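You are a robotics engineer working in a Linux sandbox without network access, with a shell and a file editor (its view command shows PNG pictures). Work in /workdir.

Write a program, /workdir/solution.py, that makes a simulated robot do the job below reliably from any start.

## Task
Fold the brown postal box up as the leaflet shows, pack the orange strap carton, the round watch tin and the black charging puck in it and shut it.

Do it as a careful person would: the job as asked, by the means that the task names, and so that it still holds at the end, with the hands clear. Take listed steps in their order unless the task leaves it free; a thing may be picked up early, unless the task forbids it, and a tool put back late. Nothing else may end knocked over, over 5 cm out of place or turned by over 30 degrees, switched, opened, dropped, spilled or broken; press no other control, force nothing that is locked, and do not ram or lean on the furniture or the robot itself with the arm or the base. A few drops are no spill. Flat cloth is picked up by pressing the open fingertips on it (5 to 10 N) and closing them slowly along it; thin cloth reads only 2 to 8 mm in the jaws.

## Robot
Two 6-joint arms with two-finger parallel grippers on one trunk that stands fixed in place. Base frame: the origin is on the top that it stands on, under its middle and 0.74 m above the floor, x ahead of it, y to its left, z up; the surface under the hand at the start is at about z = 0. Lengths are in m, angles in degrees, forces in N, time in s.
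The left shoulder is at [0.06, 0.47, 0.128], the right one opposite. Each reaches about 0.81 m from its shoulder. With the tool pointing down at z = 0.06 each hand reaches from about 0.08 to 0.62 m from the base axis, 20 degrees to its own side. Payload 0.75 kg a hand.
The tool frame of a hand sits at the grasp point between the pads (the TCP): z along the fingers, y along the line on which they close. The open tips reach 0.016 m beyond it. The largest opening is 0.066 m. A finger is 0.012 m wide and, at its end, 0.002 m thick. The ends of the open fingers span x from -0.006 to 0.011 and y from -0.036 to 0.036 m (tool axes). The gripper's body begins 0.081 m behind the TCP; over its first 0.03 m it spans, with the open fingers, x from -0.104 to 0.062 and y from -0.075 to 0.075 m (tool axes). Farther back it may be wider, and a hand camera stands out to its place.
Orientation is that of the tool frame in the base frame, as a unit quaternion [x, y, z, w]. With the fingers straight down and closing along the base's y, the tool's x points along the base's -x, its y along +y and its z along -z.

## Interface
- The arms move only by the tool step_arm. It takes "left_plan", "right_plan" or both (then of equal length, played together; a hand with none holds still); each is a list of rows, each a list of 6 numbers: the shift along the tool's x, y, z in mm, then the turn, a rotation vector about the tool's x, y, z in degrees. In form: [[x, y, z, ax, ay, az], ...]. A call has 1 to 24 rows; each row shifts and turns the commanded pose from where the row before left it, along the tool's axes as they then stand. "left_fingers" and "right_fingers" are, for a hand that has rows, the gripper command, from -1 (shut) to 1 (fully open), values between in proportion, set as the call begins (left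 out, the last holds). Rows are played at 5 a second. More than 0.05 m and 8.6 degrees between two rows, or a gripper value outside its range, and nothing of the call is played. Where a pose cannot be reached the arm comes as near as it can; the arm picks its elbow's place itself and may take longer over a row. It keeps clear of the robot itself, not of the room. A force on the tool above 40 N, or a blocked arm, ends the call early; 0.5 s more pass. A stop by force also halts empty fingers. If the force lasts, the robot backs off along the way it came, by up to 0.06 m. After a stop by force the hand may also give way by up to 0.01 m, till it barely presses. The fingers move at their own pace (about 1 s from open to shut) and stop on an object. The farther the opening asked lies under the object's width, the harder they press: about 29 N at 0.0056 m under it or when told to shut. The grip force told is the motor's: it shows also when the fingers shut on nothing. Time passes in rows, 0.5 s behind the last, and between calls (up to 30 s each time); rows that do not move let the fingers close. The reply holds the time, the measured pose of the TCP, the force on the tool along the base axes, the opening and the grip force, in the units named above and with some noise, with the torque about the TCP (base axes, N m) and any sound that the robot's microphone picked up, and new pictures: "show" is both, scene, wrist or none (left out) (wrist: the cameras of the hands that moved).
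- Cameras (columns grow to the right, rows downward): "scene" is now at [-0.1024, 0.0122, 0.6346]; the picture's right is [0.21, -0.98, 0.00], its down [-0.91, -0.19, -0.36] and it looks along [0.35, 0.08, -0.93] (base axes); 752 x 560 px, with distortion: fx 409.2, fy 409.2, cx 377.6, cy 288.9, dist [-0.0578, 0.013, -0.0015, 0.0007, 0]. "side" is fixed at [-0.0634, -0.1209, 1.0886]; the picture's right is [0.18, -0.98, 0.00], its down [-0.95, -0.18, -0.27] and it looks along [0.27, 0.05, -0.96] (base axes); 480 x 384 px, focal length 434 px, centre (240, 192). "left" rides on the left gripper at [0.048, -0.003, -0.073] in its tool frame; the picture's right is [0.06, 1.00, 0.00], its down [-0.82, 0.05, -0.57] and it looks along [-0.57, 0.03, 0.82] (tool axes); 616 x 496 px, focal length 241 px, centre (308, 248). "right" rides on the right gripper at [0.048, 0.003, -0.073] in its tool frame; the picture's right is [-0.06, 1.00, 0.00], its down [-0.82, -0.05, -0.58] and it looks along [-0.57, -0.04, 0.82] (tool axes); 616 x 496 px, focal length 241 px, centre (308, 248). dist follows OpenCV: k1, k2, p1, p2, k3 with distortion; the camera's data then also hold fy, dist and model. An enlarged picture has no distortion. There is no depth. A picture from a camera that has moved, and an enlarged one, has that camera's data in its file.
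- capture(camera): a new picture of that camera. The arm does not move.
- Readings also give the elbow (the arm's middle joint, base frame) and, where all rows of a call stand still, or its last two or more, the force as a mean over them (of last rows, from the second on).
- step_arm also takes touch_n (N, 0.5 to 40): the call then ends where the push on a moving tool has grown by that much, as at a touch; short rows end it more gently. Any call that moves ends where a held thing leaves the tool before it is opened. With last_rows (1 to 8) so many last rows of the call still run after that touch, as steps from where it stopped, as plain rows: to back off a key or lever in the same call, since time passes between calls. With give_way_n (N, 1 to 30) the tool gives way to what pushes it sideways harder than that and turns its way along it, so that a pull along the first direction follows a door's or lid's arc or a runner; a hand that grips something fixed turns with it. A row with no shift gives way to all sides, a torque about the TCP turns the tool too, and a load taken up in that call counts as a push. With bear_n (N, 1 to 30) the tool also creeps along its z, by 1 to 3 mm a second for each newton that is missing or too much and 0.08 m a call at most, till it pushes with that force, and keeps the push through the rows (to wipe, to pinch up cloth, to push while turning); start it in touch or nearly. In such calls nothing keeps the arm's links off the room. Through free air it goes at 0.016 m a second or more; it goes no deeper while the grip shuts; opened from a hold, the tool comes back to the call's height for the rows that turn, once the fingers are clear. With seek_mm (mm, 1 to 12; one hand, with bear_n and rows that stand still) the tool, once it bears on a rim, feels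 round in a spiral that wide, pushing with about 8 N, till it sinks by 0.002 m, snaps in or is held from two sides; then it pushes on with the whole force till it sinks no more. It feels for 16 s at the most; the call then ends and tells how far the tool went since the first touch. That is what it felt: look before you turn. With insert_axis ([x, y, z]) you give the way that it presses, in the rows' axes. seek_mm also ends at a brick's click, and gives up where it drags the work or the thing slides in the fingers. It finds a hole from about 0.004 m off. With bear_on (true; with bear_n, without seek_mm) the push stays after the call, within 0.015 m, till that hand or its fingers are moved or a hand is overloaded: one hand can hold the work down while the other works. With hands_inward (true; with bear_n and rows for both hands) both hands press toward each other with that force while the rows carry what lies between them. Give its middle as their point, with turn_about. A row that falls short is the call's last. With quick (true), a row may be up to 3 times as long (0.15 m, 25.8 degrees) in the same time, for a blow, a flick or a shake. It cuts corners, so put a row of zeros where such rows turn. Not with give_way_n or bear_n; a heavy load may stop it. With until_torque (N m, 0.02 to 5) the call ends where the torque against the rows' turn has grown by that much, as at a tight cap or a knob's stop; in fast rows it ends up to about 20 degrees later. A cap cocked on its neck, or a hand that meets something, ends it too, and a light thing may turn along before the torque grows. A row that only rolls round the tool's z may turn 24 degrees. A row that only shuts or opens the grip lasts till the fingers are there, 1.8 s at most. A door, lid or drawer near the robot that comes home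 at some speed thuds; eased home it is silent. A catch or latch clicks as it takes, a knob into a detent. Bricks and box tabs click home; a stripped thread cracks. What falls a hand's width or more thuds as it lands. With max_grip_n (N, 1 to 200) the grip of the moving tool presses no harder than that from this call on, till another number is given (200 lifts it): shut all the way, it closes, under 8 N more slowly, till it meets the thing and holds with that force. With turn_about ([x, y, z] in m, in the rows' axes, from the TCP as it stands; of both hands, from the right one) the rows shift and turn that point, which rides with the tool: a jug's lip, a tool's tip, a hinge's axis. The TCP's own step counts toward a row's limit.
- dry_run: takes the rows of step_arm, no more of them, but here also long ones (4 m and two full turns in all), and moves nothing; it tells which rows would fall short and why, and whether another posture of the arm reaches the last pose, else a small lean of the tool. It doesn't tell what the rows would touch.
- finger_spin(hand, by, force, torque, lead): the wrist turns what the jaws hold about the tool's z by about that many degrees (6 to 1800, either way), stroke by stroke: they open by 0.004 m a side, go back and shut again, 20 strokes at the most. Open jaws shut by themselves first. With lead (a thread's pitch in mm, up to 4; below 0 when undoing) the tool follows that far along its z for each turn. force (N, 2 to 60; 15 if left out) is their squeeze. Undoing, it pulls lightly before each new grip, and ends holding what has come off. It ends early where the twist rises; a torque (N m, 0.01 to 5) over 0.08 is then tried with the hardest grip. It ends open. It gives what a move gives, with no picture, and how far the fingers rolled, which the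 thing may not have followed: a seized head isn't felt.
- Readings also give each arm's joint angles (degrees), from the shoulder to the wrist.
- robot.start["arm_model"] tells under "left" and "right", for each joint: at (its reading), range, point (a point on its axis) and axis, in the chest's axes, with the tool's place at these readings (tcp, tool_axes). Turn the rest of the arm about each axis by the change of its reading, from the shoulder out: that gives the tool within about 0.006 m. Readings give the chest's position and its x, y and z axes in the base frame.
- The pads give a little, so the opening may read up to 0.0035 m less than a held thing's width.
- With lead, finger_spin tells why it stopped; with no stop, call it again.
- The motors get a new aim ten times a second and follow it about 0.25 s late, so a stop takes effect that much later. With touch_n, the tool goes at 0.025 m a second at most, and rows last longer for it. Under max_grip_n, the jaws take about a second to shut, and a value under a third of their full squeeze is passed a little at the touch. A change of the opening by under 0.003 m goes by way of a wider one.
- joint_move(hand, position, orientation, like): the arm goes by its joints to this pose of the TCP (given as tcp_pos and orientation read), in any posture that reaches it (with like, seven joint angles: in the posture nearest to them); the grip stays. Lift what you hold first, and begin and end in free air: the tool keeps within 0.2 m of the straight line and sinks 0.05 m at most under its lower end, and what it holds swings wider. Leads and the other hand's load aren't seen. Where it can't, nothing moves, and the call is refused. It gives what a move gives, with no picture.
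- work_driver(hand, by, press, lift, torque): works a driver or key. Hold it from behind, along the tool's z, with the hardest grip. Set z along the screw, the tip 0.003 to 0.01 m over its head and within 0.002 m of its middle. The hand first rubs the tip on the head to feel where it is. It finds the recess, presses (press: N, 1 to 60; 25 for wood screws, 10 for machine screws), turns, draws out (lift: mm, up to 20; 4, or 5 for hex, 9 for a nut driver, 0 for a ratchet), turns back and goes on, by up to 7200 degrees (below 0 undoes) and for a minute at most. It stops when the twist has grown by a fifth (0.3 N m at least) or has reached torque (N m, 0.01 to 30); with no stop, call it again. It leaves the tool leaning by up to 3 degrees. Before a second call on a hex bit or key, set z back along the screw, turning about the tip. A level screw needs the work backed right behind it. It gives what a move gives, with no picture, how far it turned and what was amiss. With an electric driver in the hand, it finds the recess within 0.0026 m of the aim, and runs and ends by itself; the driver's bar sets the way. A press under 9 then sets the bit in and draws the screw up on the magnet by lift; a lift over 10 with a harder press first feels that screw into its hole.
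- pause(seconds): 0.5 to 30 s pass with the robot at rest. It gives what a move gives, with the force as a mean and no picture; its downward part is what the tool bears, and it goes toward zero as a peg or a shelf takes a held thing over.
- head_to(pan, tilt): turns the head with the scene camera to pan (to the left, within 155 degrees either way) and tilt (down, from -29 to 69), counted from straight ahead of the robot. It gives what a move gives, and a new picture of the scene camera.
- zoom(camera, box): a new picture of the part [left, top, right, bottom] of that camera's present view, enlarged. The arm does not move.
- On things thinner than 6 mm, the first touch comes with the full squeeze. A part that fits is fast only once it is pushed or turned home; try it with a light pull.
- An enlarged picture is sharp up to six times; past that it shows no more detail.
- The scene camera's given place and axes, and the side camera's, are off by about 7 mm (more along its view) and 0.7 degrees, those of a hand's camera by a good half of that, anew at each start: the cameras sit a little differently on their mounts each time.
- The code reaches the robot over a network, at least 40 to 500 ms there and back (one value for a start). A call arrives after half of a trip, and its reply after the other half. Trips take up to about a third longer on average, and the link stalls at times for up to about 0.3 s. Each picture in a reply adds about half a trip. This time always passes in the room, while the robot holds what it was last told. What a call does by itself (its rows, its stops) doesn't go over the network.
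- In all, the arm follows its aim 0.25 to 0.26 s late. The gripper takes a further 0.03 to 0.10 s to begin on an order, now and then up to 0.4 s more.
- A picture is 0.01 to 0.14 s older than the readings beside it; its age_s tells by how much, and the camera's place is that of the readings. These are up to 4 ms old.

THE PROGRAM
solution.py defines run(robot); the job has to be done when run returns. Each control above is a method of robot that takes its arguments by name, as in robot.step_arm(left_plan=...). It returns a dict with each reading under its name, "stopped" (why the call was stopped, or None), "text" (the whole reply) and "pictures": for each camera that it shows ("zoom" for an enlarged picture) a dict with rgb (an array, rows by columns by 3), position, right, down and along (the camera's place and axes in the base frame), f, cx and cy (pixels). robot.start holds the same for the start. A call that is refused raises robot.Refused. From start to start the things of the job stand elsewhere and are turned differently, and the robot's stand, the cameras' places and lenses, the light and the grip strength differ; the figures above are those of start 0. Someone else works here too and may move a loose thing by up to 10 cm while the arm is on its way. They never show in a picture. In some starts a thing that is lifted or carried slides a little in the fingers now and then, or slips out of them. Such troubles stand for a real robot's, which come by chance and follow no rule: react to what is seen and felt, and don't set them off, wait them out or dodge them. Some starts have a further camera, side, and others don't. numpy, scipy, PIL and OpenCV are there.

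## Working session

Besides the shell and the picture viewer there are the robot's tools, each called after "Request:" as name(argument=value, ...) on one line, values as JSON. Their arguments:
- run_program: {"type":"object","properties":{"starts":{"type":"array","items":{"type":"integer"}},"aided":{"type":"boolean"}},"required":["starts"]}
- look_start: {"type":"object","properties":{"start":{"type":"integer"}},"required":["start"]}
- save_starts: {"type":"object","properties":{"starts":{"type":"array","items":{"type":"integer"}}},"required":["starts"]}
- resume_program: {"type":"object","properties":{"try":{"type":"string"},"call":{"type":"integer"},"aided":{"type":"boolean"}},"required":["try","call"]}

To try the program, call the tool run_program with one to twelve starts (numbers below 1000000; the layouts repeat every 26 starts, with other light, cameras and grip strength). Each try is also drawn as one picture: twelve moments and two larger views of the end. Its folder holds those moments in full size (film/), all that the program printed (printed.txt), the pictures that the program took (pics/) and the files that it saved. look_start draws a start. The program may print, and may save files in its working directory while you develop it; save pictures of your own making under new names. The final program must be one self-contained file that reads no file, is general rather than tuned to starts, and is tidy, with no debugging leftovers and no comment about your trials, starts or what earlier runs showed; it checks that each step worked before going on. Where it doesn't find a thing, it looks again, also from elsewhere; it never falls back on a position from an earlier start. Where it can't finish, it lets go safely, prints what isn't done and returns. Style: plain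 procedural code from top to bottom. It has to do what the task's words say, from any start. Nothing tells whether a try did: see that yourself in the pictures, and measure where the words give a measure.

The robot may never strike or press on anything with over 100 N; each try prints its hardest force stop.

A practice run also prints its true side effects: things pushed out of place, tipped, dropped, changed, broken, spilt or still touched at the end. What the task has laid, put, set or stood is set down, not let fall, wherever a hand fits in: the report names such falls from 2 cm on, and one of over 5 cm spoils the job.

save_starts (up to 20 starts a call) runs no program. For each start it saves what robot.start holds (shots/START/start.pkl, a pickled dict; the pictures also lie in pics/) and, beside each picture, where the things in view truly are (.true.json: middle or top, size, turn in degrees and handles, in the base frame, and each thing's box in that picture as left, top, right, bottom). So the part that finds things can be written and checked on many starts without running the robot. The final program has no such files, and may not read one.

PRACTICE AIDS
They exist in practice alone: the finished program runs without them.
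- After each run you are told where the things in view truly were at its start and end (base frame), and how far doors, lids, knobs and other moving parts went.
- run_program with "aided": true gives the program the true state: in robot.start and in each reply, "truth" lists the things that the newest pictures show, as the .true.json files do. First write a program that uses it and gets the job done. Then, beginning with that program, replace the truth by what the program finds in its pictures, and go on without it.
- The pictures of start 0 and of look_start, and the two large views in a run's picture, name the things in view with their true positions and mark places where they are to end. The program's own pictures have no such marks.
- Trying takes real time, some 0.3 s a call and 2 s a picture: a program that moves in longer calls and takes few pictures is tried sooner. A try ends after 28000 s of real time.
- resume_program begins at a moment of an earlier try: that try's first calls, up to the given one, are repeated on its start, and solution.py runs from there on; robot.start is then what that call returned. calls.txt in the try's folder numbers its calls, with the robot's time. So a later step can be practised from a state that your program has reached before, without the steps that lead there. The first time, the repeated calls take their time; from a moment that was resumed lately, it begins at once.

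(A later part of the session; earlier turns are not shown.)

```bash
cd /workdir && sed -n 330,730p solution.py
```

```text
def sample(image, uv):
    return map_coordinates(image, [uv[..., 1], uv[..., 0]], order=1, mode='nearest')


def in_view(picture, points, margin=5):
    uv, (height, width) = pixels(picture, points), picture['rgb'].shape[:2]
    return (points[..., 2] > 25) & (uv.min(-1) > margin) & (uv[..., 0] < width - margin) & (uv[..., 1] < height - margin)


def edge_normals(picture, T, points, along, outward):
    """Pixels of points on edges, and there the edges' outward normals in the picture."""
    uv = pixels(picture, apply(T, points))
    tangent = pixels(picture, apply(T, points + along * .5)) - uv
    normal = tangent[:, ::-1] * [1, -1] / (np.linalg.norm(tangent, axis=1)[:, None] + 1e-9)
    return uv, normal * np.sign((normal * (pixels(picture, apply(T, points + outward * .5)) - uv)).sum(1))[:, None]


def strongest(steps, slope, allowed, least):
    """For each row of slopes the place of its best peak, and whether there is one."""
    score = slope * allowed * np.exp(-.5 * (steps / steps[-1] / 1.2) ** 2)
    i, k = np.arange(len(score)), np.clip(score.argmax(1), 1, len(steps) - 2)
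    before, peak, after = slope[i, k - 1], slope[i, k], slope[i, k + 1]
    place = steps[k] + .25 * (before - after) / np.minimum(before - 2 * peak + after, -1e-6)
    return place, (score[i, k] > least) & (peak >= before) & (peak >= after)


def top_view(picture, camera, xs, ys, height):
    """The picture laid onto the level plane at that height; rows run along x, columns along y."""
    grid = np.stack([*np.meshgrid(xs, ys, indexing='ij'), np.full((len(xs), len(ys)), height)], -1)
    uv = pixels(picture, apply(inv(camera), grid)).astype(np.float32)
    return cv2.remap(picture['rgb'], uv[..., 0], uv[..., 1], cv2.INTER_LINEAR).astype(np.float32)


# ---------------------------------------------------------------- the flat blank, and calibration on it

HALF_OUTLINE = [
    [(0, -172.3), (30.2, -172.3), (31.7, -175.3), (64, -175.3), (65.5, -172.3), (80.6, -172.3), (84, -126.5), (84, -119.7)],
    [(89.7, -127.9), (122.6, -127.9), (132.6, -108.2), (132.6, -68.3)], [(134.3, -68.3), (134.3, 68.3)],
    [(132.5, 68.3), (132.5, 104.4), (122.5, 124), (89.7, 124)],
    [(88, 128.3), (93, 131.5), (100, 138), (108, 147.5), (115, 158), (121.6, 170.2), (121.6, 230.1), (82, 244.6),
     (82, 252.6), (77, 252.6), (65.1, 291.6), (0, 291.6)]]
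SLOT = [(29.3, -67.1), (29.3, -62.4), (66, -62.4), (66, -67.1), (29.3, -67.1)]
FINGER_EDGES = [(8.7, 16), (-1.6, 16), (-6.7, -14)]  # x, z round the end of a finger's inner face
THICK = 3


def points_along(line, gap):
    """Points on a polyline, away from its corners, and its direction at each."""
    points, along = [], []
    for a, b in zip(np.array(line, float), np.array(line[1:], float)):
        length = np.linalg.norm(b - a)
        count = int(max(1, (length - 3) // gap)) if length >= 7 else 0
        points += [a + (b - a) / length * (1.5 + (k + .5) / count * (length - 3)) for k in range(count)]
        along += [(b - a) / length] * count
    return np.array(points), np.array(along)


def fit_blank(picture, T, reaches):
    """The flat blank's pose in the camera's frame, from the guess T; and the edge points that agree with it."""
    points, along = map(np.vstack, zip(*[points_along(line, 4) for line in HALF_OUTLINE + [SLOT]]))
    points = np.c_[np.vstack([points, points * [-1, 1]]), np.full(2 * len(points), THICK)]
    along = np.c_[np.vstack([along, along * [1, -1]]), np.zeros(len(points))]
    rgb = picture['rgb'].astype(float)
    warmth, light = gaussian_filter(rgb[..., 0] - rgb[..., 2], .6), rgb.mean(2)
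    for reach in reaches:
        uv, normal = edge_normals(picture, T, points, along, np.cross(along, Z))
        seen = in_view(picture, apply(T, points))
        if seen.sum() < 30:
            return T, 0, 0
        steps = np.arange(-reach - 5, reach + 5.1, .5)
        lines = uv[:, None] + normal[:, None] * steps[:, None]
        warm, bright = sample(warmth, lines), sample(light, lines)
        card = max(np.percentile(warm[seen], 80), 1)
        on_card = warm[:, 4:-16] > .6 * card
        no_finger = bright[:, 20:] > .4 * np.percentile(bright[seen], 70)
        place, found = strongest(steps[10:-10], warm[:, 8:-12] - warm[:, 12:-8], on_card & no_finger, .2 * card)
        found &= seen
        hits = (uv + normal * place[:, None])[found]

        def misfit(x):
            across = ((pixels(picture, apply(twist(x) @ T, points[found])) - hits) * normal[found]).sum(1)
            return np.r_[across, x[:3] * .004 * reach, x[3:] * .01 * reach]
        fit = least_squares(misfit, np.zeros(6), loss='cauchy', f_scale=max(.4, reach / 6))
        T = twist(fit.x) @ T
    return T, int((abs(fit.fun[:-6]) < .7).sum()), int(found.sum())


def find_blank(picture):
    """The flat blank's pose in the base frame as the head camera shows it, or None."""
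    cell, camera = 4, camera_pose(picture)
    xs, ys = np.arange(-250, 700, cell), np.arange(-560, 560, cell)
    view = top_view(picture, camera, xs, ys, THICK)
    warmth = np.clip((view[..., 0] - view[..., 2]) / (view.sum(2) + 40), 0, .2)
    half = np.vstack(HALF_OUTLINE)
    outline = np.c_[np.vstack([half, half[::-1] * [-1, 1]]), np.zeros(2 * len(half))]
    best = (-np.inf, None)
    for yaw in range(0, 360, 3):
        shape = np.zeros((161, 161), np.uint8)
        cv2.fillPoly(shape, [np.round((outline @ Rz(yaw).T)[:, 1::-1] / cell + 80).astype(np.int32)], 1)
        rim = cv2.dilate(shape, np.ones((9, 9))) - shape
        score = cv2.matchTemplate(warmth, (shape / shape.sum() - rim / rim.sum()).astype(np.float32), cv2.TM_CCORR)
        i, j = np.unravel_index(score.argmax(), score.shape)
        best = max(best, (score[i, j], flat_pose(xs[i + 80], ys[j + 80], yaw)), key=lambda b: b[0])
    seen, agree, _ = fit_blank(picture, inv(camera) @ best[1], (10, 6, 3, 3))
    return on_table(camera, seen) if agree >= 150 else None


def on_table(camera, seen):
    """A pose seen by the camera, moved along the line of sight onto the table."""
    middle = camera @ seen
    ray = apply(middle, [0, 0, THICK]) - camera[:3, 3]
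    x, y, _ = camera[:3, 3] + ray * (THICK - camera[2, 3]) / ray[2]
    return flat_pose(x, y, yaw_of(middle))


def fit_mount(pictures, mount):
    """Where a hand's camera sits on its tool, from the open fingers' edges in its pictures."""
    line, along = points_along(FINGER_EDGES, 1.5)
    points = np.array([[x, s * OPEN / 2, z] for s in (-1, 1) for x, z in line])
    along = np.array([[x, 0, z] for s in (-1, 1) for x, z in along])
    inward = np.array([[0, -s, 0] for s in (-1, 1) for _ in line])
    picture, light = pictures[0], gaussian_filter(np.mean([p['rgb'].mean(2) for p in pictures], 0), .6)
    shift = np.zeros(6)
    for reach in (30, 15, 8, 4, 3):
        uv, normal = edge_normals(picture, inv(mount @ twist(shift)), points, along, inward)
        steps = np.arange(-reach - 5, reach + 5.1, .5)
        bright = sample(light, uv[:, None] + normal[:, None] * steps[:, None])
        dark = bright[:, 4:-16] < .5 * np.percentile(bright, 90)
        place, found = strongest(steps[10:-10], bright[:, 12:-8] - bright[:, 8:-12], dark, 12)
        hits = (uv + normal * place[:, None])[found]

        def misfit(x):
            across = ((pixels(picture, apply(inv(mount @ twist(x)), points[found])) - hits) * normal[found]).sum(1)
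            return np.r_[across, x[:3] * .02, x[3:] * 1.5]
        shift = least_squares(misfit, shift, loss='soft_l1', f_scale=.4).x
    return mount @ twist(shift)


def fit_arms(views, box):
    """The joints' offsets, the cameras' turn about the fingertips and the blank's pose that explain the views."""
    def mount(hand, x):
        return pose(TIP) @ twist(np.r_[x[6:9], x[9:12]]) @ pose(-TIP) @ W.arm[hand].mount

    def misfit(x):
        errors, own = [], {hand: x[3 + 12 * i:15 + 12 * i] for i, hand in enumerate(HANDS)}
        for hand, q, seen in views:
            by_joints = forward(hand, q + own[hand][:6])
            by_camera = box @ flat_pose(*x[:3]) @ inv(seen) @ inv(mount(hand, own[hand]))
            errors.append(np.r_[apply(by_joints, TIP) - apply(by_camera, TIP),
                                4 * rotvec(by_joints[:3, :3] @ by_camera[:3, :3].T)])
        prior = [1, 1, 1, .3, .3, .3, 3, 3, 3, 2, 2, 2]
        return np.r_[np.ravel(errors), x[:3] * [.1, .1, 1], x[3:] * np.tile(prior, 2)]
    fit = least_squares(misfit, np.zeros(27), loss='soft_l1', f_scale=1)
    errors = np.linalg.norm(fit.fun[:-27].reshape(-1, 6), axis=1)
    worst = views[errors.argmax()]
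    if errors.max() > 4 and sum(view[0] == worst[0] for view in views) > 4:
        return fit_arms([view for view in views if view is not worst], box)
    for i, hand in enumerate(HANDS):
        own = fit.x[3 + 12 * i:15 + 12 * i]
        W.arm[hand].offset, W.arm[hand].mount = own[:6], mount(hand, own)
        W.arm[hand].goal.T = forward(hand, W.arm[hand].q + own[:6])
    return box @ flat_pose(*fit.x[:3]), np.sqrt(np.mean(fit.fun[:-27] ** 2))


def look_for_blank():
    """Find the flat blank with the head camera, turning the head if need be; leaves the head looking ahead."""
    for pan in (0, 0, 25, -25):
        W.reply = W.robot.head_to(pan=pan, tilt=68)
        box = find_blank(W.reply['pictures']['scene'])
        if box is not None:
            if pan:
                W.reply = W.robot.head_to(pan=0, tilt=68)
            return box
    raise Failed('the flat box was not found')


def calibrate():
    """Both hands look at the flat blank from several poses; that fixes the arms' and the cameras' errors."""
    looks = [(190, 120, 150, 60, 10, 0), (150, 110, 100, 100, 25, 45), (200, 100, 80, 75, 40, 0),
             (210, 120, 100, 60, 25, -45), (170, 130, 120, 110, 5, -30), (180, 90, 70, 85, 20, 10)]
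    for _ in range(3):
        W.box = look_for_blank()
        middle = apply(W.box, [0, 40, 0])[1]
        views, pictures = [], {hand: [] for hand in HANDS}
        for x, y, z, azimuth, tilt, roll in looks:
            go({hand: [at([x, middle + s * y, z], aim(-s * azimuth, tilt, s * roll), frame=np.eye(4))]
                for hand, s in zip(HANDS, (1, -1))}, speed=30, spin=7, grip={hand: OPEN for hand in HANDS}, wait=1)
            for hand in HANDS:
                picture = W.robot.capture(camera=hand)['pictures'][hand]
                pictures[hand].append(picture)
                W.arm[hand].mount = inv(read_pose(W.reply, hand)) @ camera_pose(picture)
                guess = inv(true_pose(hand) @ W.arm[hand].mount) @ W.box
                seen, agree, found = fit_blank(picture, guess, (40, 30, 20, 12, 6, 3, 3))
                if agree > max(70, .8 * found):
                    views.append((hand, read_joints(W.reply, hand), seen))
        go({hand: [shifted(hand, [0, 0, 50]), home(hand)] for hand in HANDS}, speed=35, spin=7)
        for hand in HANDS:
            W.arm[hand].mount = fit_mount(pictures[hand], W.arm[hand].mount)
        picture = W.robot.capture(camera='scene')['pictures']['scene']
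        seen, agree, _ = fit_blank(picture, inv(camera_pose(picture)) @ W.box, (6, 3, 3))
        moved = np.linalg.norm(on_table(camera_pose(picture), seen) - W.box)
        if min(sum(view[0] == hand for view in views) for hand in HANDS) < 4 or agree < 150 or moved > 5:
            continue
        W.box, error = fit_arms(views, W.box)
        if error < 1.2:
            W.scene, W.head = picture, W.box @ inv(seen)
            return
    raise Failed('the arms could not be calibrated on the flat box')


# ---------------------------------------------------------------- the box's model

def mirrored(half):
    return half + [(-x, y) for x, y in half[::-1]]


def make_panels():
    """Each panel's parent, a point on its hinge, the way it extends from there, and its outline when flat."""
    panels = {
        'floor': (None, None, None, mirrored([(86.5, -71.5), (86.5, 71.5)])),
        'front': ('floor', (0, -71.5), -Y, mirrored([(87.8, -119.7), (87.8, -71.5)])),
        'top': ('front', (0, -119.7), -Y, mirrored([(84, -126.5), (84, -119.7)])),
        'inner': ('top', (0, -126.5), -Y, mirrored([(80.6, -172.3), (84, -126.5)])),
        'back': ('floor', (0, 71.5), Y, mirrored([(86.4, 71.5), (86.4, 119.5)])),
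        'lid': ('back', (0, 119.5), Y, mirrored([(82, 119.5), (82, 252.6)])),
        'flap': ('lid', (0, 252.6), Y, mirrored([(77, 252.6), (65.1, 291.6)]))}
    for s in (-1, 1):
        for name, parent, hinge, way, outline in [
                ('side', 'floor', (86.5, 0), s * X, [(86.5, -68.3), (134.3, -68.3), (134.3, 68.3), (86.5, 68.3)]),
                ('front ear', ('side', s), (86.5, -68.3), -Y, [(89.7, -68.3)] + HALF_OUTLINE[1]),
                ('back ear', ('side', s), (86.5, 68.3), Y, HALF_OUTLINE[3] + [(89.7, 68.3)]),
                ('wing', 'lid', (81.7, 200), s * X, [(81.7, 126)] + HALF_OUTLINE[4][:8])]:
            panels[name, s] = (parent, (s * hinge[0], hinge[1]), way, [(s * x, y) for x, y in outline])
    return panels


PANELS = make_panels()
# a frame on each hinge of the flat box: the panel lies along -x and folds up about y
HINGES = {name: pose([*point, THICK / 2], np.stack([-way, np.cross(way, Z), Z], 1))
          for name, (parent, point, way, _) in PANELS.items() if parent}
TABS = [[(s * x, y) for x, y in HALF_OUTLINE[0][1:5]] for s in (-1, 1)]
SLABS = [(name, np.array([[x, y, z] for z in (0, THICK) for x, y in outline]))
         for name, outline in [(name, panel[3]) for name, panel in PANELS.items()] + [('inner', tab) for tab in TABS]]


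@lru_cache(maxsize=999)
def hinge_turn(name, angle):
    return HINGES[name] @ pose([0, 0, 0], Ry(angle)) @ inv(HINGES[name])


def folded(name, angles):
    """What takes a panel's points from their flat places to their folded ones, in the box frame."""
    return np.eye(4) if name == 'floor' else folded(PANELS[name][0], angles) @ hinge_turn(name, angles[name])


def hinge_frame(name):
    """The hinge's frame as it now stands in the base frame, fixed to the panel's parent."""
    return W.box @ folded(PANELS[name][0], W.angle) @ HINGES[name]


def width_of(name):
    """From a panel's hinge to its free edge; the wall top counts as one with the inner wall."""
    outline = np.array([[x, y, 0] for x, y in PANELS['inner' if name == 'top' else name][3]])
    return -apply(inv(HINGES[name]), outline)[:, 0].min()


# ---------------------------------------------------------------- following the box with the head camera

def zoom_on(points, margin):
    """An enlarged picture of these points from the head camera, with the camera's calibrated pose."""
    uv, (height, width) = pixels(W.scene, apply(inv(W.head), points)), W.scene['rgb'].shape[:2]
    box = np.clip(np.r_[uv.min(0) - margin, uv.max(0) + margin], 0, [width, height] * 2)
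    picture = W.robot.zoom(camera='scene', box=[int(v) for v in box])['pictures']['zoom']
    return picture, W.head @ inv(camera_pose(W.scene)) @ camera_pose(picture)


def card_maps(picture):
    """How much warmer than the table each pixel is; and a vote from -1 for the table to 1 for card, lit or not."""
    rgb = cv2.GaussianBlur(picture['rgb'].astype(np.float32), (0, 0), .8)
    ratio = np.log((rgb[..., 0] + 6) / (rgb[..., 2] + 6))
    table = np.percentile(ratio[rgb.mean(2) > .6 * np.median(rgb)], 15)
    card = np.median(ratio[ratio > min(table + .3, ratio.max() - .01)])
    return rgb[..., 0] - np.exp(table) * rgb[..., 2], np.clip((ratio - table) / (card - table) * 3 - 1.5, -1, 1)


def silhouette(picture, T, angles):
    """The pixels that the box covers, when T is its pose in the camera's frame."""
    mask = np.zeros(picture['rgb'].shape[:2], np.uint8)
    for name, corners in SLABS:
        uv = pixels(picture, apply(T @ folded(name, angles), corners))
        cv2.fillConvexPoly(mask, cv2.convexHull(np.round(uv * 16).astype(np.int32)), 1, shift=4)
    return mask


def slab_edges():
    """For each slab, points on the rims of both its faces, and the rim's direction at each."""
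    edges = []
    for name, corners in SLABS:
        rims = [points_along(np.vstack([face, face[:1]]), 3) for face in np.split(corners, 2)]
        points, along = (np.vstack([rim[i].reshape(-1, 3) for rim in rims]) for i in (0, 1))
        edges.append((name, np.stack([points, points + along])))
    return edges


EDGES = slab_edges()


def rim_pixels(picture, T, angles):
    return pixels(picture, np.hstack([apply(T @ folded(name, angles), points) for name, points in EDGES]))


def fit_outline(picture, camera, maps, box, angles, free, reaches):
    """The box's pose and free angles that lay its silhouette on the card's edges; and the share that agrees."""
    warmth, vote = maps
    for reach in reaches:
        T = inv(camera) @ box
        mask, (uv, ahead) = silhouette(picture, T, angles), rim_pixels(picture, T, angles)
        normal = (ahead - uv)[:, ::-1] * [1, -1] / (np.linalg.norm(ahead - uv, axis=1)[:, None] + 1e-9)
        inside = [sample(mask.astype(float), uv + normal * step) for step in (-1.6, 1.6)]
        normal *= np.sign(inside[0] - inside[1])[:, None]
        rim = (abs(inside[0] - inside[1]) > .8) & (uv.min(1) > reach + 5) & (mask.shape[::-1] - uv > reach + 5).all(1)
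        if rim.sum() < 60:
            return box, angles, 0
        steps = np.arange(-reach - 5, reach + 5.1, .5)
        lines = uv[rim, None] + normal[rim, None] * steps[:, None]
        warm, card = sample(warmth, lines), sample(vote, lines)
        step_down = (card[:, 4:-16] > 0) & (card[:, 17:-3] < 0)
        slope = (warm[:, 8:-12] - warm[:, 12:-8]) / np.maximum(warm[:, 4:-16], 8)
        place, found = strongest(steps[10:-10], slope, step_down, .15)
        used = np.flatnonzero(rim)[found]
        hits = uv[used] + normal[used] * place[found, None]

        def state(x):
            return box @ flat_pose(*x[:3]), angles | {name: angles[name] + change for name, change in zip(free, x[3:])}

        def misfit(x):
            moved, bent = state(x)
            across = ((rim_pixels(picture, inv(camera) @ moved, bent)[0, used] - hits) * normal[used]).sum(1)
            return np.r_[across, .1 * x]
        fit = least_squares(misfit, np.zeros(3 + len(free)), loss='cauchy', f_scale=max(.5, reach / 5))
        box, angles = state(fit.x)
    return box, angles, (abs(fit.fun[:len(used)]) < 1.6 * picture['f'] / T[2, 3]).sum() / rim.sum()


def by_cut_edge(picture, vote, T, angles, name, low, high):
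    """The angle at which the dark cut edge of an upright panel is seen; against other card it has no silhouette."""
    light = np.log(picture['rgb'].mean(2).astype(np.float32) + 10)
    dark = cv2.GaussianBlur(cv2.morphologyEx(light, cv2.MORPH_BLACKHAT, np.ones((5, 5))) * (vote > -.5), (0, 0), 1)
    outline = np.array(PANELS[name][3])
    edge = outline[abs(outline[:, 0]) > abs(outline[:, 0]).max() - .5]
    points = np.c_[np.linspace(edge[0], edge[-1], 40)[6:-2], np.full(32, THICK / 2)]
    return max(range(low, high), key=lambda angle: np.mean(np.sqrt(sample(
        dark, pixels(picture, apply(T @ folded(name, angles | {name: angle}), points))))))


def track(picture, camera, box, angles, ranges):
    """Search for the box's pose and for the angles within their ranges, first by overlap and then by edges."""
    maps = card_maps(picture)

    def overlap(box, angles):
        return maps[1][silhouette(picture, inv(camera) @ box, angles) > 0].sum()

    def climb(box, angles, free, steps):
        """Shift and turn the box and bend the free panels, while the overlap grows."""
        for step in steps:
            shifts = [flat_pose(*shift) for shift in step * np.vstack([np.zeros(3), np.eye(3), -np.eye(3)]) * [1, 1, .4]]
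            for _ in range(10):
                bends = [{name: np.clip(angles[name] + step * way, *ranges[name]) for name, way in zip(free, ways)}
                         for ways in product((-1, 0, 1), repeat=len(free))]
                moves = [(box @ shift, angles) for shift in shifts] + [(box, angles | bent) for bent in bends]
                best = np.argmax([overlap(*move) for move in moves])
                box, angles = moves[best]
                if best == 0:
                    break
        return box, angles

    def bend_and_fit(box):
        grid = product(*[np.linspace(*limits, 30 // len(ranges)) for limits in ranges.values()])
        bent = max((angles | dict(zip(ranges, values)) for values in grid), key=lambda bent: overlap(box, bent))
        return fit_outline(picture, camera, maps, *climb(box, bent, list(ranges), (4, 2)), list(ranges), (8, 5, 3))
    # the box may have slid far, or a panel may have swung far
    slid = fit_outline(picture, camera, maps, *climb(box, angles, [], (16, 8, 4, 2)), [], (8, 4))[0]
    box, angles, share = max(bend_and_fit(slid), bend_and_fit(box), key=lambda fit: fit[2])
    for name, (low, high) in ranges.items():
        if name[0] in ('front ear', 'back ear') or name[0] in ('side', 'wing') and angles[name] > 55:
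            low = low if 'ear' in name[0] else 50
            angles = angles | {name: by_cut_edge(picture, maps[1], inv(camera) @ box, angles, name, low, high)}
    return box, angles, share


def look(ranges=None):
    """Bring the box's pose up to date, and the angles that are named with the range in which they may lie."""
    if not ranges:  # a raised back wall sags a little at every jolt
        ranges = {'back': (W.angle['back'] - 12, W.angle['back'] + 12)} if W.angle['back'] > 15 else {}
    for margin, least in (35, .5), (60, .5), (150, .5), (60, .43), (35, .43):
        corners = np.vstack([apply(W.box @ folded(name, W.angle), corners) for name, corners in SLABS])
        box, angles, share = track(*zoom_on(corners, margin), W.box, W.angle, ranges)
        moved = np.linalg.norm(box[:3, 3] - W.box[:3, 3])
        if share > least:
```

```bash
cd /workdir && sed -n 730,1130p solution.py
```

```text
        if share > least:
            W.box, W.angle = box, angles
            if moved < 25:
                return
    raise Failed('the box does not look as it should')

# ---------------------------------------------------------------- folding

HOLD = 23  # N with which one hand keeps the box in place


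def away(hand):
    """The azimuth in the box frame along which this hand reaches in: the front hand toward the lid."""
    return 90 if hand == W.front else -90


def rest(*hands, rise=60):
    """Take the hands straight up, and then out of the head camera's way."""
    go({hand: [shifted(hand, [0, 0, rise]), home(hand)] for hand in hands}, speed=30, spin=8, exact=False)
    for hand in hands:
        resync(hand)


def let_go():
    """After trouble: loosen both hands' grip, draw the fingers back along themselves, and go to rest."""
    for _ in range(3):
        try:
            for hand in HANDS:
                take_up(hand, W.arm[hand].command)
            low = [hand for hand in HANDS if W.arm[hand].goal.T[2, 3] < 200]
            if low:
                go({hand: [shifted(hand, [0, 0, 1])] for hand in low}, wait=3, exact=False, max_grip_n=200,
                   grip={hand: min(opening(hand) + 12 * (W.reply[hand + '_finger_force'] > 3), OPEN) for hand in low})
                go({hand: [shifted(hand, 35 * unit(Z - W.arm[hand].goal.T[:3, 2]))] for hand in low}, speed=6, exact=False)
            return rest(*HANDS)
        except (Stopped, W.robot.Refused):
            continue


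def box_place(x, y, swing=0):
    """The box's pose at that distance ahead of the robot and to the front hand's side, its front toward that hand."""
    return flat_pose(x, y * W.side, 90 + W.side * (90 + swing))


def off_place(place):
    return max(np.linalg.norm(apply(place, p) - apply(W.box, p)) for p in (-90 * Y, 150 * Y))


def slide_box(place, front_spot, within):
    """Press the fingertips of both hands on the card, and slide it to that place."""
    for _ in range(4):
        if off_place(place) < within:
            return
        spots = {W.front: np.array([0, front_spot, THICK]), W.back: np.array([0, 150, THICK])}
        # straight away from the tray first, so that the blank's corners do not sweep it along
        aside = (place - W.box)[1, 3]
        target = pose(aside * Y) @ W.box if aside * W.side < -25 else place

        def finger(hand, frame, height=0, force=(0, 0, 0)):
            return at(spots[hand] + Z * height, aim(away(hand), 18 if hand == W.front else 6), CORNER, force, frame)
        go({hand: [finger(hand, W.box, 110), finger(hand, W.box, 12)] for hand in HANDS}, speed=30,
           grip={hand: 50 for hand in HANDS})
        go({hand: [finger(hand, W.box), finger(hand, W.box, 0, -16 * Z)] for hand in HANDS}, speed=5)
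        spots = {hand: spots[hand] + miss(hand) * [1, 1, 0] for hand in HANDS}
        pull = {hand: 6 * unit(spots[hand] - apply(inv(target) @ W.box, spots[hand])) for hand in HANDS}
        W.box = target
        for _ in range(3):
            go({hand: [finger(hand, target, 0, pull[hand] - 16 * Z)] for hand in HANDS}, speed=7, spin=2)
            lag = {hand: miss(hand) * [-1, -1, 0] for hand in HANDS}
            if max(map(np.linalg.norm, lag.values())) < 3:
                break
            pull = {hand: np.clip(pull[hand] + .35 * lag[hand], -11, 11) for hand in HANDS}
        go({hand: [finger(hand, target, 0, -16 * Z), finger(hand, target, 6)] for hand in HANDS}, speed=7)
        rest(*HANDS)
        look()


def bend(name):
    """How far a panel stands up from the table, while its parent lies there."""
    return W.angle[name] + (W.angle['inner'] if name == 'top' else 0)


def jaws(hand, name, along=0, tilt=25):
    """Waypoint makers for jaws that close across a low hinge, leaning over its parent panel by the given angle."""
    frame = W.box @ HINGES[name]
    sign = np.sign(frame[:3, 1] @ (frame[:3, 3] - W.shoulder[hand] + [60, 0, 0]))

    def by_tip(x, z, lean, width, force=(0, 0, 0)):
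        """By the tip on the parent's side; with a negative width, by the other."""
        return at([x, along, z], Ry(lean) @ aim(90 * sign, 0), TIP - Y * sign * width / 2, force, frame)

    def by_middle(radius, lean, aside=0, force=(0, 0, 0)):
        return at(Ry(lean) @ [aside, along, radius], Ry(lean) @ aim(90 * sign, tilt), TIP, force, frame)
    return by_tip, by_middle


def carry_box(place, within):
    """Take the box by its finished front wall, and draw it to that place."""
    def astride(height, frame):
        return at((0, -68, height), aim(90 + 90 * W.side, 0), frame=frame)
    hand = W.front
    for _ in range(3):
        if off_place(place) < within:
            return
        go({hand: [astride(130, W.box), astride(62, W.box)]}, speed=30, spin=8, grip={hand: 36})
        settle(hand, within=2)
        go({hand: [astride(30, W.box)]}, speed=10)
        set_grip(hand, 0)
        go({hand: [astride(32, W.box), astride(32, place)]}, speed=10, spin=2)
        W.box = place
        settle(hand)
        go({hand: [astride(30, place)]})
        set_grip(hand, 36)
        rest(hand)
        look()


def pry_up(hand, name, along, attempt, most=50, inside=6.5, press=28):
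    """One fingertip presses on the card beside the hinge; the other grips the low panel's edge and lifts it."""
    tip, _ = jaws(hand, name, along)
    span, top = width_of(name) * cos_sin(bend(name))[0] + inside, THICK / 2
    wide, limit, press = min(span + 10, OPEN), press + 7, (4 * (attempt // 2 % 2) - press) * Z
    go({hand: [tip(inside, 100, -2, wide), tip(inside, 10, -2, wide)]}, speed=30, grip={hand: wide})
    settle(hand, within=1.5)
    go({hand: [tip(inside, top, -2, wide), tip(inside, top, -2, wide, press)]}, speed=3)
    go({hand: [tip(inside, top, -2, span, press)]}, speed=1.5, grip={hand: span - 24}, wait=2, max_grip_n=7)
    # on a flat panel the outer tip dips till it bears on the table, which shows as the inner one slides up to the hinge
    for dip in np.arange(3.4, 6.5, .3) if bend(name) < 5 else []:
        go({hand: [tip(inside, top, -dip, span, press + 5 * X)]}, spin=1)
        press = press * limit / max(load(hand), limit)
        if opening(hand) < width_of(name) + (1.5, 0, 3)[attempt % 3]:
            break
    for lean, squeeze, push, wait in (15, 13, 5, 0), (26, 9, 6, 5), (36, 6, 7, 0), (most, 4, 7, 18):
        go({hand: [tip(inside, top, lean, opening(hand), press + push * X)]}, spin=2, max_grip_n=squeeze, wait=wait)
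        if opening(hand) < span - 16:
            break
    wide = min(opening(hand) + 7, OPEN)
    go({hand: [tip(inside, top, lean, opening(hand), press / 2 + 4 * X)]})
    go({hand: [tip(inside + 1, top + 5, lean, wide)]}, speed=3, grip={hand: wide})
    go({hand: [tip(inside + 3, 35, lean, OPEN)]}, speed=10, grip={hand: OPEN}, max_grip_n=200)
    rest(hand)


def scoop(hand, name, middle):
    """Take a raised panel flat between the jaws; returns the lean at which they hold it."""
    now = bend(name)
    lean = max(now - 90, -20)
    c, s = cos_sin(90 + lean - now)
    outer, inner = -width_of(name) * s - 8, -15 * s / c + 10
    aside = (outer + inner) / 2
    go({hand: [middle(90, lean, aside), middle(45, lean, aside)]}, speed=30, grip={hand: inner - outer})
    settle(hand, within=2)
    go({hand: [middle(15, lean, aside)]}, speed=8)
    go({hand: [middle(17, lean, 0, -6 * Z)]}, speed=4, grip={hand: 0}, wait=3)
    return lean


def crease(hand, name, angle, along=0):
    """Bend a raised panel far over, and hold it there while the crease sets."""
    _, middle = jaws(hand, name, along)
    lean, press = scoop(hand, name, middle), -6 * Z
    go({hand: [middle(19, a, 0, press) for a in np.linspace(lean, angle - 90, 8)]}, speed=7, spin=5, wait=25)
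    back = min(-5, .645 * (angle - 10) - 90)
    go({hand: [middle(19, a, 0, -3 * Z) for a in np.linspace(angle - 90, back, 6)]}, speed=7, spin=5)
    go({hand: [middle(21, back)]}, grip={hand: 24}, wait=2)
    rest(hand)


def hold(hand, spot, tilt, width=44, press=HOLD):
    """Press the open fingertips on the card, so that the box stays where it is."""
    def finger(height, force=(0, 0, 0)):
        return at(spot + height * Z, aim(away(hand), tilt), CORNER, force)
    go({hand: [finger(110), finger(12)]}, speed=30, grip={hand: width})
    if spot[2] > THICK:
        settle(hand)
    go({hand: [finger(0), finger(0, -press * Z)]}, speed=5)


def work_against(hand, holder, goal, extra, **options):
    """Go to the waypoint with an extra push, which the holding hand bears; returns the push that would have got there."""
    goal = SimpleNamespace(T=goal.T, point=goal.point, force=goal.force + extra)
    held = shifted(holder, [0, 0, 0])
    held.force = -.6 * goal.force * [1, 1, 0] - HOLD * Z
    go({hand: [goal], holder: [held]}, **options)
    T, points, axes = chain(hand, W.arm[hand].q)
    levers = np.cross(axes, apply(T, goal.point) - points)
    extra = extra - .6 * np.linalg.solve(levers.T / STIFFNESS @ levers / 1000, W.box[:3, :3] @ miss(hand))
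    return np.clip(extra, -8, 8)


def twist_ear(hand, name, angle):
    """Take an ear by its top edge, turn it about its hinge with the wrist, and hold it there while the crease sets."""
    frame = hinge_frame(name)
    up = np.sign(frame[2, 1])
    R = Rx(90 * up) @ Rz(180) @ Ry(-15)

    def astride(a, height=24):
        return at(Ry(a) @ [-31 - .27 * (height - 24), up * height, 0], Ry(a) @ R, frame=frame)
    now = W.angle[name]
    go({hand: [astride(now, 130), astride(now, 62)]}, speed=30, spin=8, grip={hand: 34})
    settle(hand, within=2)
    go({hand: [astride(now)]}, speed=12)
    set_grip(hand, 0)
    go({hand: [astride(a) for a in np.linspace(now, angle, 10)]}, spin=8, wait=22)
    go({hand: [astride(a) for a in np.linspace(angle, 88, 5)]}, spin=8)
    set_grip(hand, 24)
    go({hand: [astride(88, 100)]})


def squeeze(hand, holder, goal, width, extra, wait=2):
    """Work against the holder while the jaws close on card that gives way, which the robot may take for a lost grip."""
    for tries_left in range(6, -1, -1):
        try:
            return work_against(hand, holder, goal, extra, speed=3, grip={hand: width}, wait=wait)
        except Stopped as stop:
            if 'held thing' not in str(stop) or not tries_left:
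                raise


def on_front(wall, top=0, inner=0, radius=0):
    """A point on the inner wall's outer face, by the three creases' angles, in the frame of the front wall's hinge."""
    return (Ry(wall) @ (Ry(top) @ (Ry(inner) @ [-radius, 0, -2] - 6.8 * X) - 48.2 * X))[::2]


def lift_off(hand):
    """Ease a hand's push first, so that it leaves the card where it is."""
    go({hand: [shifted(hand, [0, 0, 0]), shifted(hand, [0, 0, 6])]}, speed=3)
    rest(hand)


def raise_front():
    """The shut fingertips wedge under the raised inner wall and stand the front wall up against the ears."""
    hand, holder = W.front, W.back
    tip, _ = jaws(hand, 'front')
    bent = bend('top')
    x, z = on_front(0, 0, bent, width_of('inner'))
    go({hand: [tip(x - 14, 100, -45, 0), tip(x - 14, z, -45, 0)]}, speed=30, grip={hand: 0})
    settle(hand, within=1.5)
    hold(holder, (0, 45, THICK), 35)
    go({hand: [tip(x - 2, 12, -45, 0)]}, speed=4)
    extra = np.zeros(3)
    for x in -74, -66, -59:
        extra = work_against(hand, holder, tip(x, 12, -45, 0, 5 * X), extra, speed=4)
    for wall, wait in (20, 0), (35, 0), (50, 0), (65, 0), (77, 0), (86, 12):
        goal = tip(*on_front(wall, 0, bent, 3), -45, 0, Ry(wall + 15) @ Z * 6)
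        extra = work_against(hand, holder, goal, extra * .7, speed=6, wait=wait)
    go({hand: [tip(*on_front(wall, 0, bent, 3), -45, 0) for wall in (75, 60, 45)] + [tip(-75, 60, -45, 0)]}, speed=8)
    lift_off(holder)
    rest(hand)


def curl_top():
    """The jaws clamp the inner wall and its crease straight, and turn it far over about the front wall's top."""
    hand = W.front
    tip, _ = jaws(hand, 'front')

    def clamp(wall, lean, aside=0, back=-4, press=0):
        x, _, z = Ry(lean) @ [aside, 0, back] - Ry(wall) @ X * 48.2
        return tip(x, z, lean, 0, -press * Z)
    wall = W.angle['front']
    lean = max(wall - 90, -44)
    go({hand: [tip(-100, 140, lean + 10, 0), clamp(wall, lean + 10, 14, 70)]}, speed=25, grip={hand: 46})
    settle(hand, within=1.5)
    go({hand: [clamp(wall, lean + 10, 14)]}, speed=12)
    go({hand: [clamp(wall, lean)]}, speed=4, grip={hand: 0}, wait=3)
    for wall, lean, back, press in ((42, -26, -3, 7), (30, -22, -2, 8), (15, -18, 0, 9), (1, -12, 2, 14),
                                    (0, 10, 3, 20), (0, 25, 3, 22), (0, 37, 4, 22)):
        go({hand: [clamp(wall, lean, 0, back, press)]}, spin=4, wait=20 * (lean == 37))
    go({hand: [clamp(4, 0, 0, 3, 3)]}, spin=5)
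    set_grip(hand, 30)
    go({hand: [clamp(4, -5, 0, 70)]}, speed=12)
    rest(hand)
    W.angle['inner'] = 22


def roll_in():
    """One finger stands the front wall up, the other turns the inner wall over the ears; both squeeze it till its tabs click."""
    hand, holder = W.front, W.back
    tip, _ = jaws(hand, 'front')
    go({hand: [tip(-80, 100, -45, -OPEN), tip(-72, 14, -45, -OPEN)]}, speed=30, grip={hand: OPEN})
    settle(hand, within=1.5)
    hold(holder, (0, 58, THICK), 42)
    go({hand: [tip(-58, 3, -45, -OPEN), tip(-46, 3, -45, -OPEN)]}, speed=4)
    extra = np.zeros(3)
    for wall in 8, 22, 38, 54, 68, 80, 88:
        x, _, z = Ry(wall) @ [-37, 0, -1.5]
        extra = work_against(hand, holder, tip(x, z, -45, -OPEN, Ry(max(wall, 45)) @ Z * 6), extra * .7, speed=4)
    for lean, width in (-32, 54), (-20, 46), (-9, 42):
        extra = work_against(hand, holder, tip(-2.5, 36, lean, -width, 4 * X - 4 * Z), extra * .7, spin=4, grip={hand: width})
    for z, width in (33, 37), (22, 33), (12, 30), (10, 29):
        extra = squeeze(hand, holder, tip(width - 2, z, 0, width, -4 * Z), width, extra)
    # the last push comes low on the inner wall, and rocking the jaws lifts its tabs over the floor
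    for lean in 0, 0, 0, -10, 0, -14, 0, -14, 0:
        width = opening(hand)
        squeeze(hand, holder, tip(-1.5, 10, lean, 4 - width, -3 * X), max(width - 10, 0), extra * [1, 1, 0], wait=6)
        if opening(hand) < 10.5:
            break
    play({hand: [[0.] * 6] * 12}, {hand: 0})
    go({hand: [tip(8.3, 10, 0, 10)]}, grip={hand: 56}, wait=4)
    rest(hand)
    lift_off(holder)
    W.angle.update({(name, side): 89 for name in ('side', 'front ear') for side in (-1, 1)}, top=80, inner=100)


def seat_tabs():
    """Press down on the double wall until both its tabs are heard to click into the floor."""
    for y, press in (-70, 30), (-68, 33), (-71.5, 33):
        if W.clicks < 2:
            hold(W.front, (0, y, 52), 3, OPEN, press)
            go({W.front: [W.arm[W.front].goal]}, wait=8)
            lift_off(W.front)
            look()
    if W.clicks < 2:
        raise Failed("the inner wall's tabs did not click")
    W.angle.update(front=89.5, top=90, inner=90)


def pinch(name, angles, radius, along, slant, roll=0, pull=0):
    """A waypoint with a panel flat between the jaws, which come in along its hinge, slanted toward its free edge."""
    frame = W.box @ folded(name, W.angle | angles) @ HINGES[name]
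    lid = W.box @ folded('lid', W.angle | angles)
    up = np.sign(along)
    return at([-radius, along, 0], Rx(90 * up) @ Rz(180) @ Ry(-slant) @ Rz(roll), TIP, frame[:3, :3].T @ lid[:3, 1] * pull, frame)


def by_flap(back, flap, radius=17, pull=2, tilt=25):
    return pinch('flap', {'back': back, 'lid': 0, 'flap': flap}, radius, W.side * .01, 90 - tilt, 180, pull)


def raise_back():
    """Take the lid by its raised end and carry it up, till the back wall stands against the ears."""
    hand, tilt = W.back, -15
    scoop(hand, 'flap', jaws(hand, 'flap', 0, tilt)[1])
    hold(W.front, (-30 * W.side, 4, THICK), 23)
    go({hand: [by_flap(back, max(0, 70 - .85 * back), tilt=tilt) for back in range(0, 93, 7)]}, speed=12, wait=20)
    go({hand: [by_flap(back, -3, tilt=tilt) for back in (84, 76, 68, 60)]}, speed=12)
    set_grip(hand, 40)
    go({hand: [by_flap(60, -3, 80, 0, tilt)]})
    rest(hand)
    lift_off(W.front)


def twist_wing(side, angle):
    """Take a wing of the raised lid by its corner and bend it up; then grip it more slanted, and turn it far over."""
    hand, name = W.back, ('wing', side)

    def astride(a, slant, off=0):
        c, s = cos_sin(slant)
        return pinch(name, {name: a}, 32 + (off - 10) * s, -side * (22 + (off - 10) * c), slant, 180)
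    now = W.angle[name]
    go({hand: [astride(now, 8, 90), astride(now, 8, 45)]}, speed=25, spin=8, grip={hand: 44})
    settle(hand, within=2)
    go({hand: [astride(now, 8)]}, speed=12)
    set_grip(hand, 0)
    go({hand: [astride(a, 8) for a in np.linspace(now, 80, 6)]}, wait=5)
    go({hand: [astride(65, 8), astride(50, 8)]})
    set_grip(hand, 9)
    go({hand: [astride(50, 34)]})
    set_grip(hand, 0)
    go({hand: [astride(a, 34) for a in np.linspace(50, angle, 8)]}, wait=32)
    go({hand: [astride(a, 34) for a in np.linspace(angle, 92, 5)]}, spin=8)
    set_grip(hand, 24)
    go({hand: [astride(92, 34, 90)]})


def twist_flap(angle):
    """Take the flap and turn it in; the lid dips meanwhile, as the wrist cannot lean far enough."""
    hand, back, rests = W.back, W.angle['back'] + W.angle['lid'] * .73, .645 * (angle - 10)
    hold(W.front, (-30 * W.side, 4, THICK), 23)
    go({hand: [by_flap(back, 15, 110, 0), by_flap(back, 15, 60, 0)]}, speed=25, spin=8, grip={hand: 50})
    settle(hand, within=2)
    go({hand: [by_flap(back, 15, 17, 0)]}, speed=12)
    set_grip(hand, 0)
    low = 135 - angle
    go({hand: [by_flap(*v) for v in np.linspace((back, 15), (low, angle), 12)]}, speed=10, wait=22)
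    go({hand: [by_flap(*v) for v in np.linspace((low, angle), (135 - rests, rests), 6)]}, speed=10, wait=12)
    go({hand: [by_flap(*v) for v in np.linspace((135 - rests, rests), (42, rests), 4)]}, speed=10)
    set_grip(hand, 30)
    go({hand: [by_flap(42, rests, 80, 0)]})
    rest(hand)
    lift_off(W.front)


# ---------------------------------------------------------------- finding the goods

# each good's size, its place across the box (counted toward the robot), and the least score of a match
GOODS = {'strap carton': SimpleNamespace(length=92, width=26, height=18, place=5.5, least=.7),
         'watch tin': SimpleNamespace(length=55, width=55, height=20, place=-42, least=.58),
         'charging puck': SimpleNamespace(length=42, width=42, height=17, place=47.5, least=.75)}
# the round goods' tops: radius, and red, green and blue there
RINGS = {'watch tin': [(0, 110, 110, 110), (4, 62, 62, 62), (8.5, 45, 45, 45), (12, 135, 130, 128), (15.5, 100, 65, 62),
                       (17.5, 110, 80, 76), (20, 165, 165, 165), (25, 160, 160, 160)],
         'charging puck': [(0, 140, 140, 140), (14, 140, 140, 140), (17, 50, 50, 50), (20.5, 45, 45, 45)]}


def shade_and_redness(rgb):
    red, green = np.log(rgb[..., 0] + 15), np.log(rgb[..., 1] + 15)
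    return np.dstack([green, 3 * (red - green)])


def top_face(name, yaw, cell):
```

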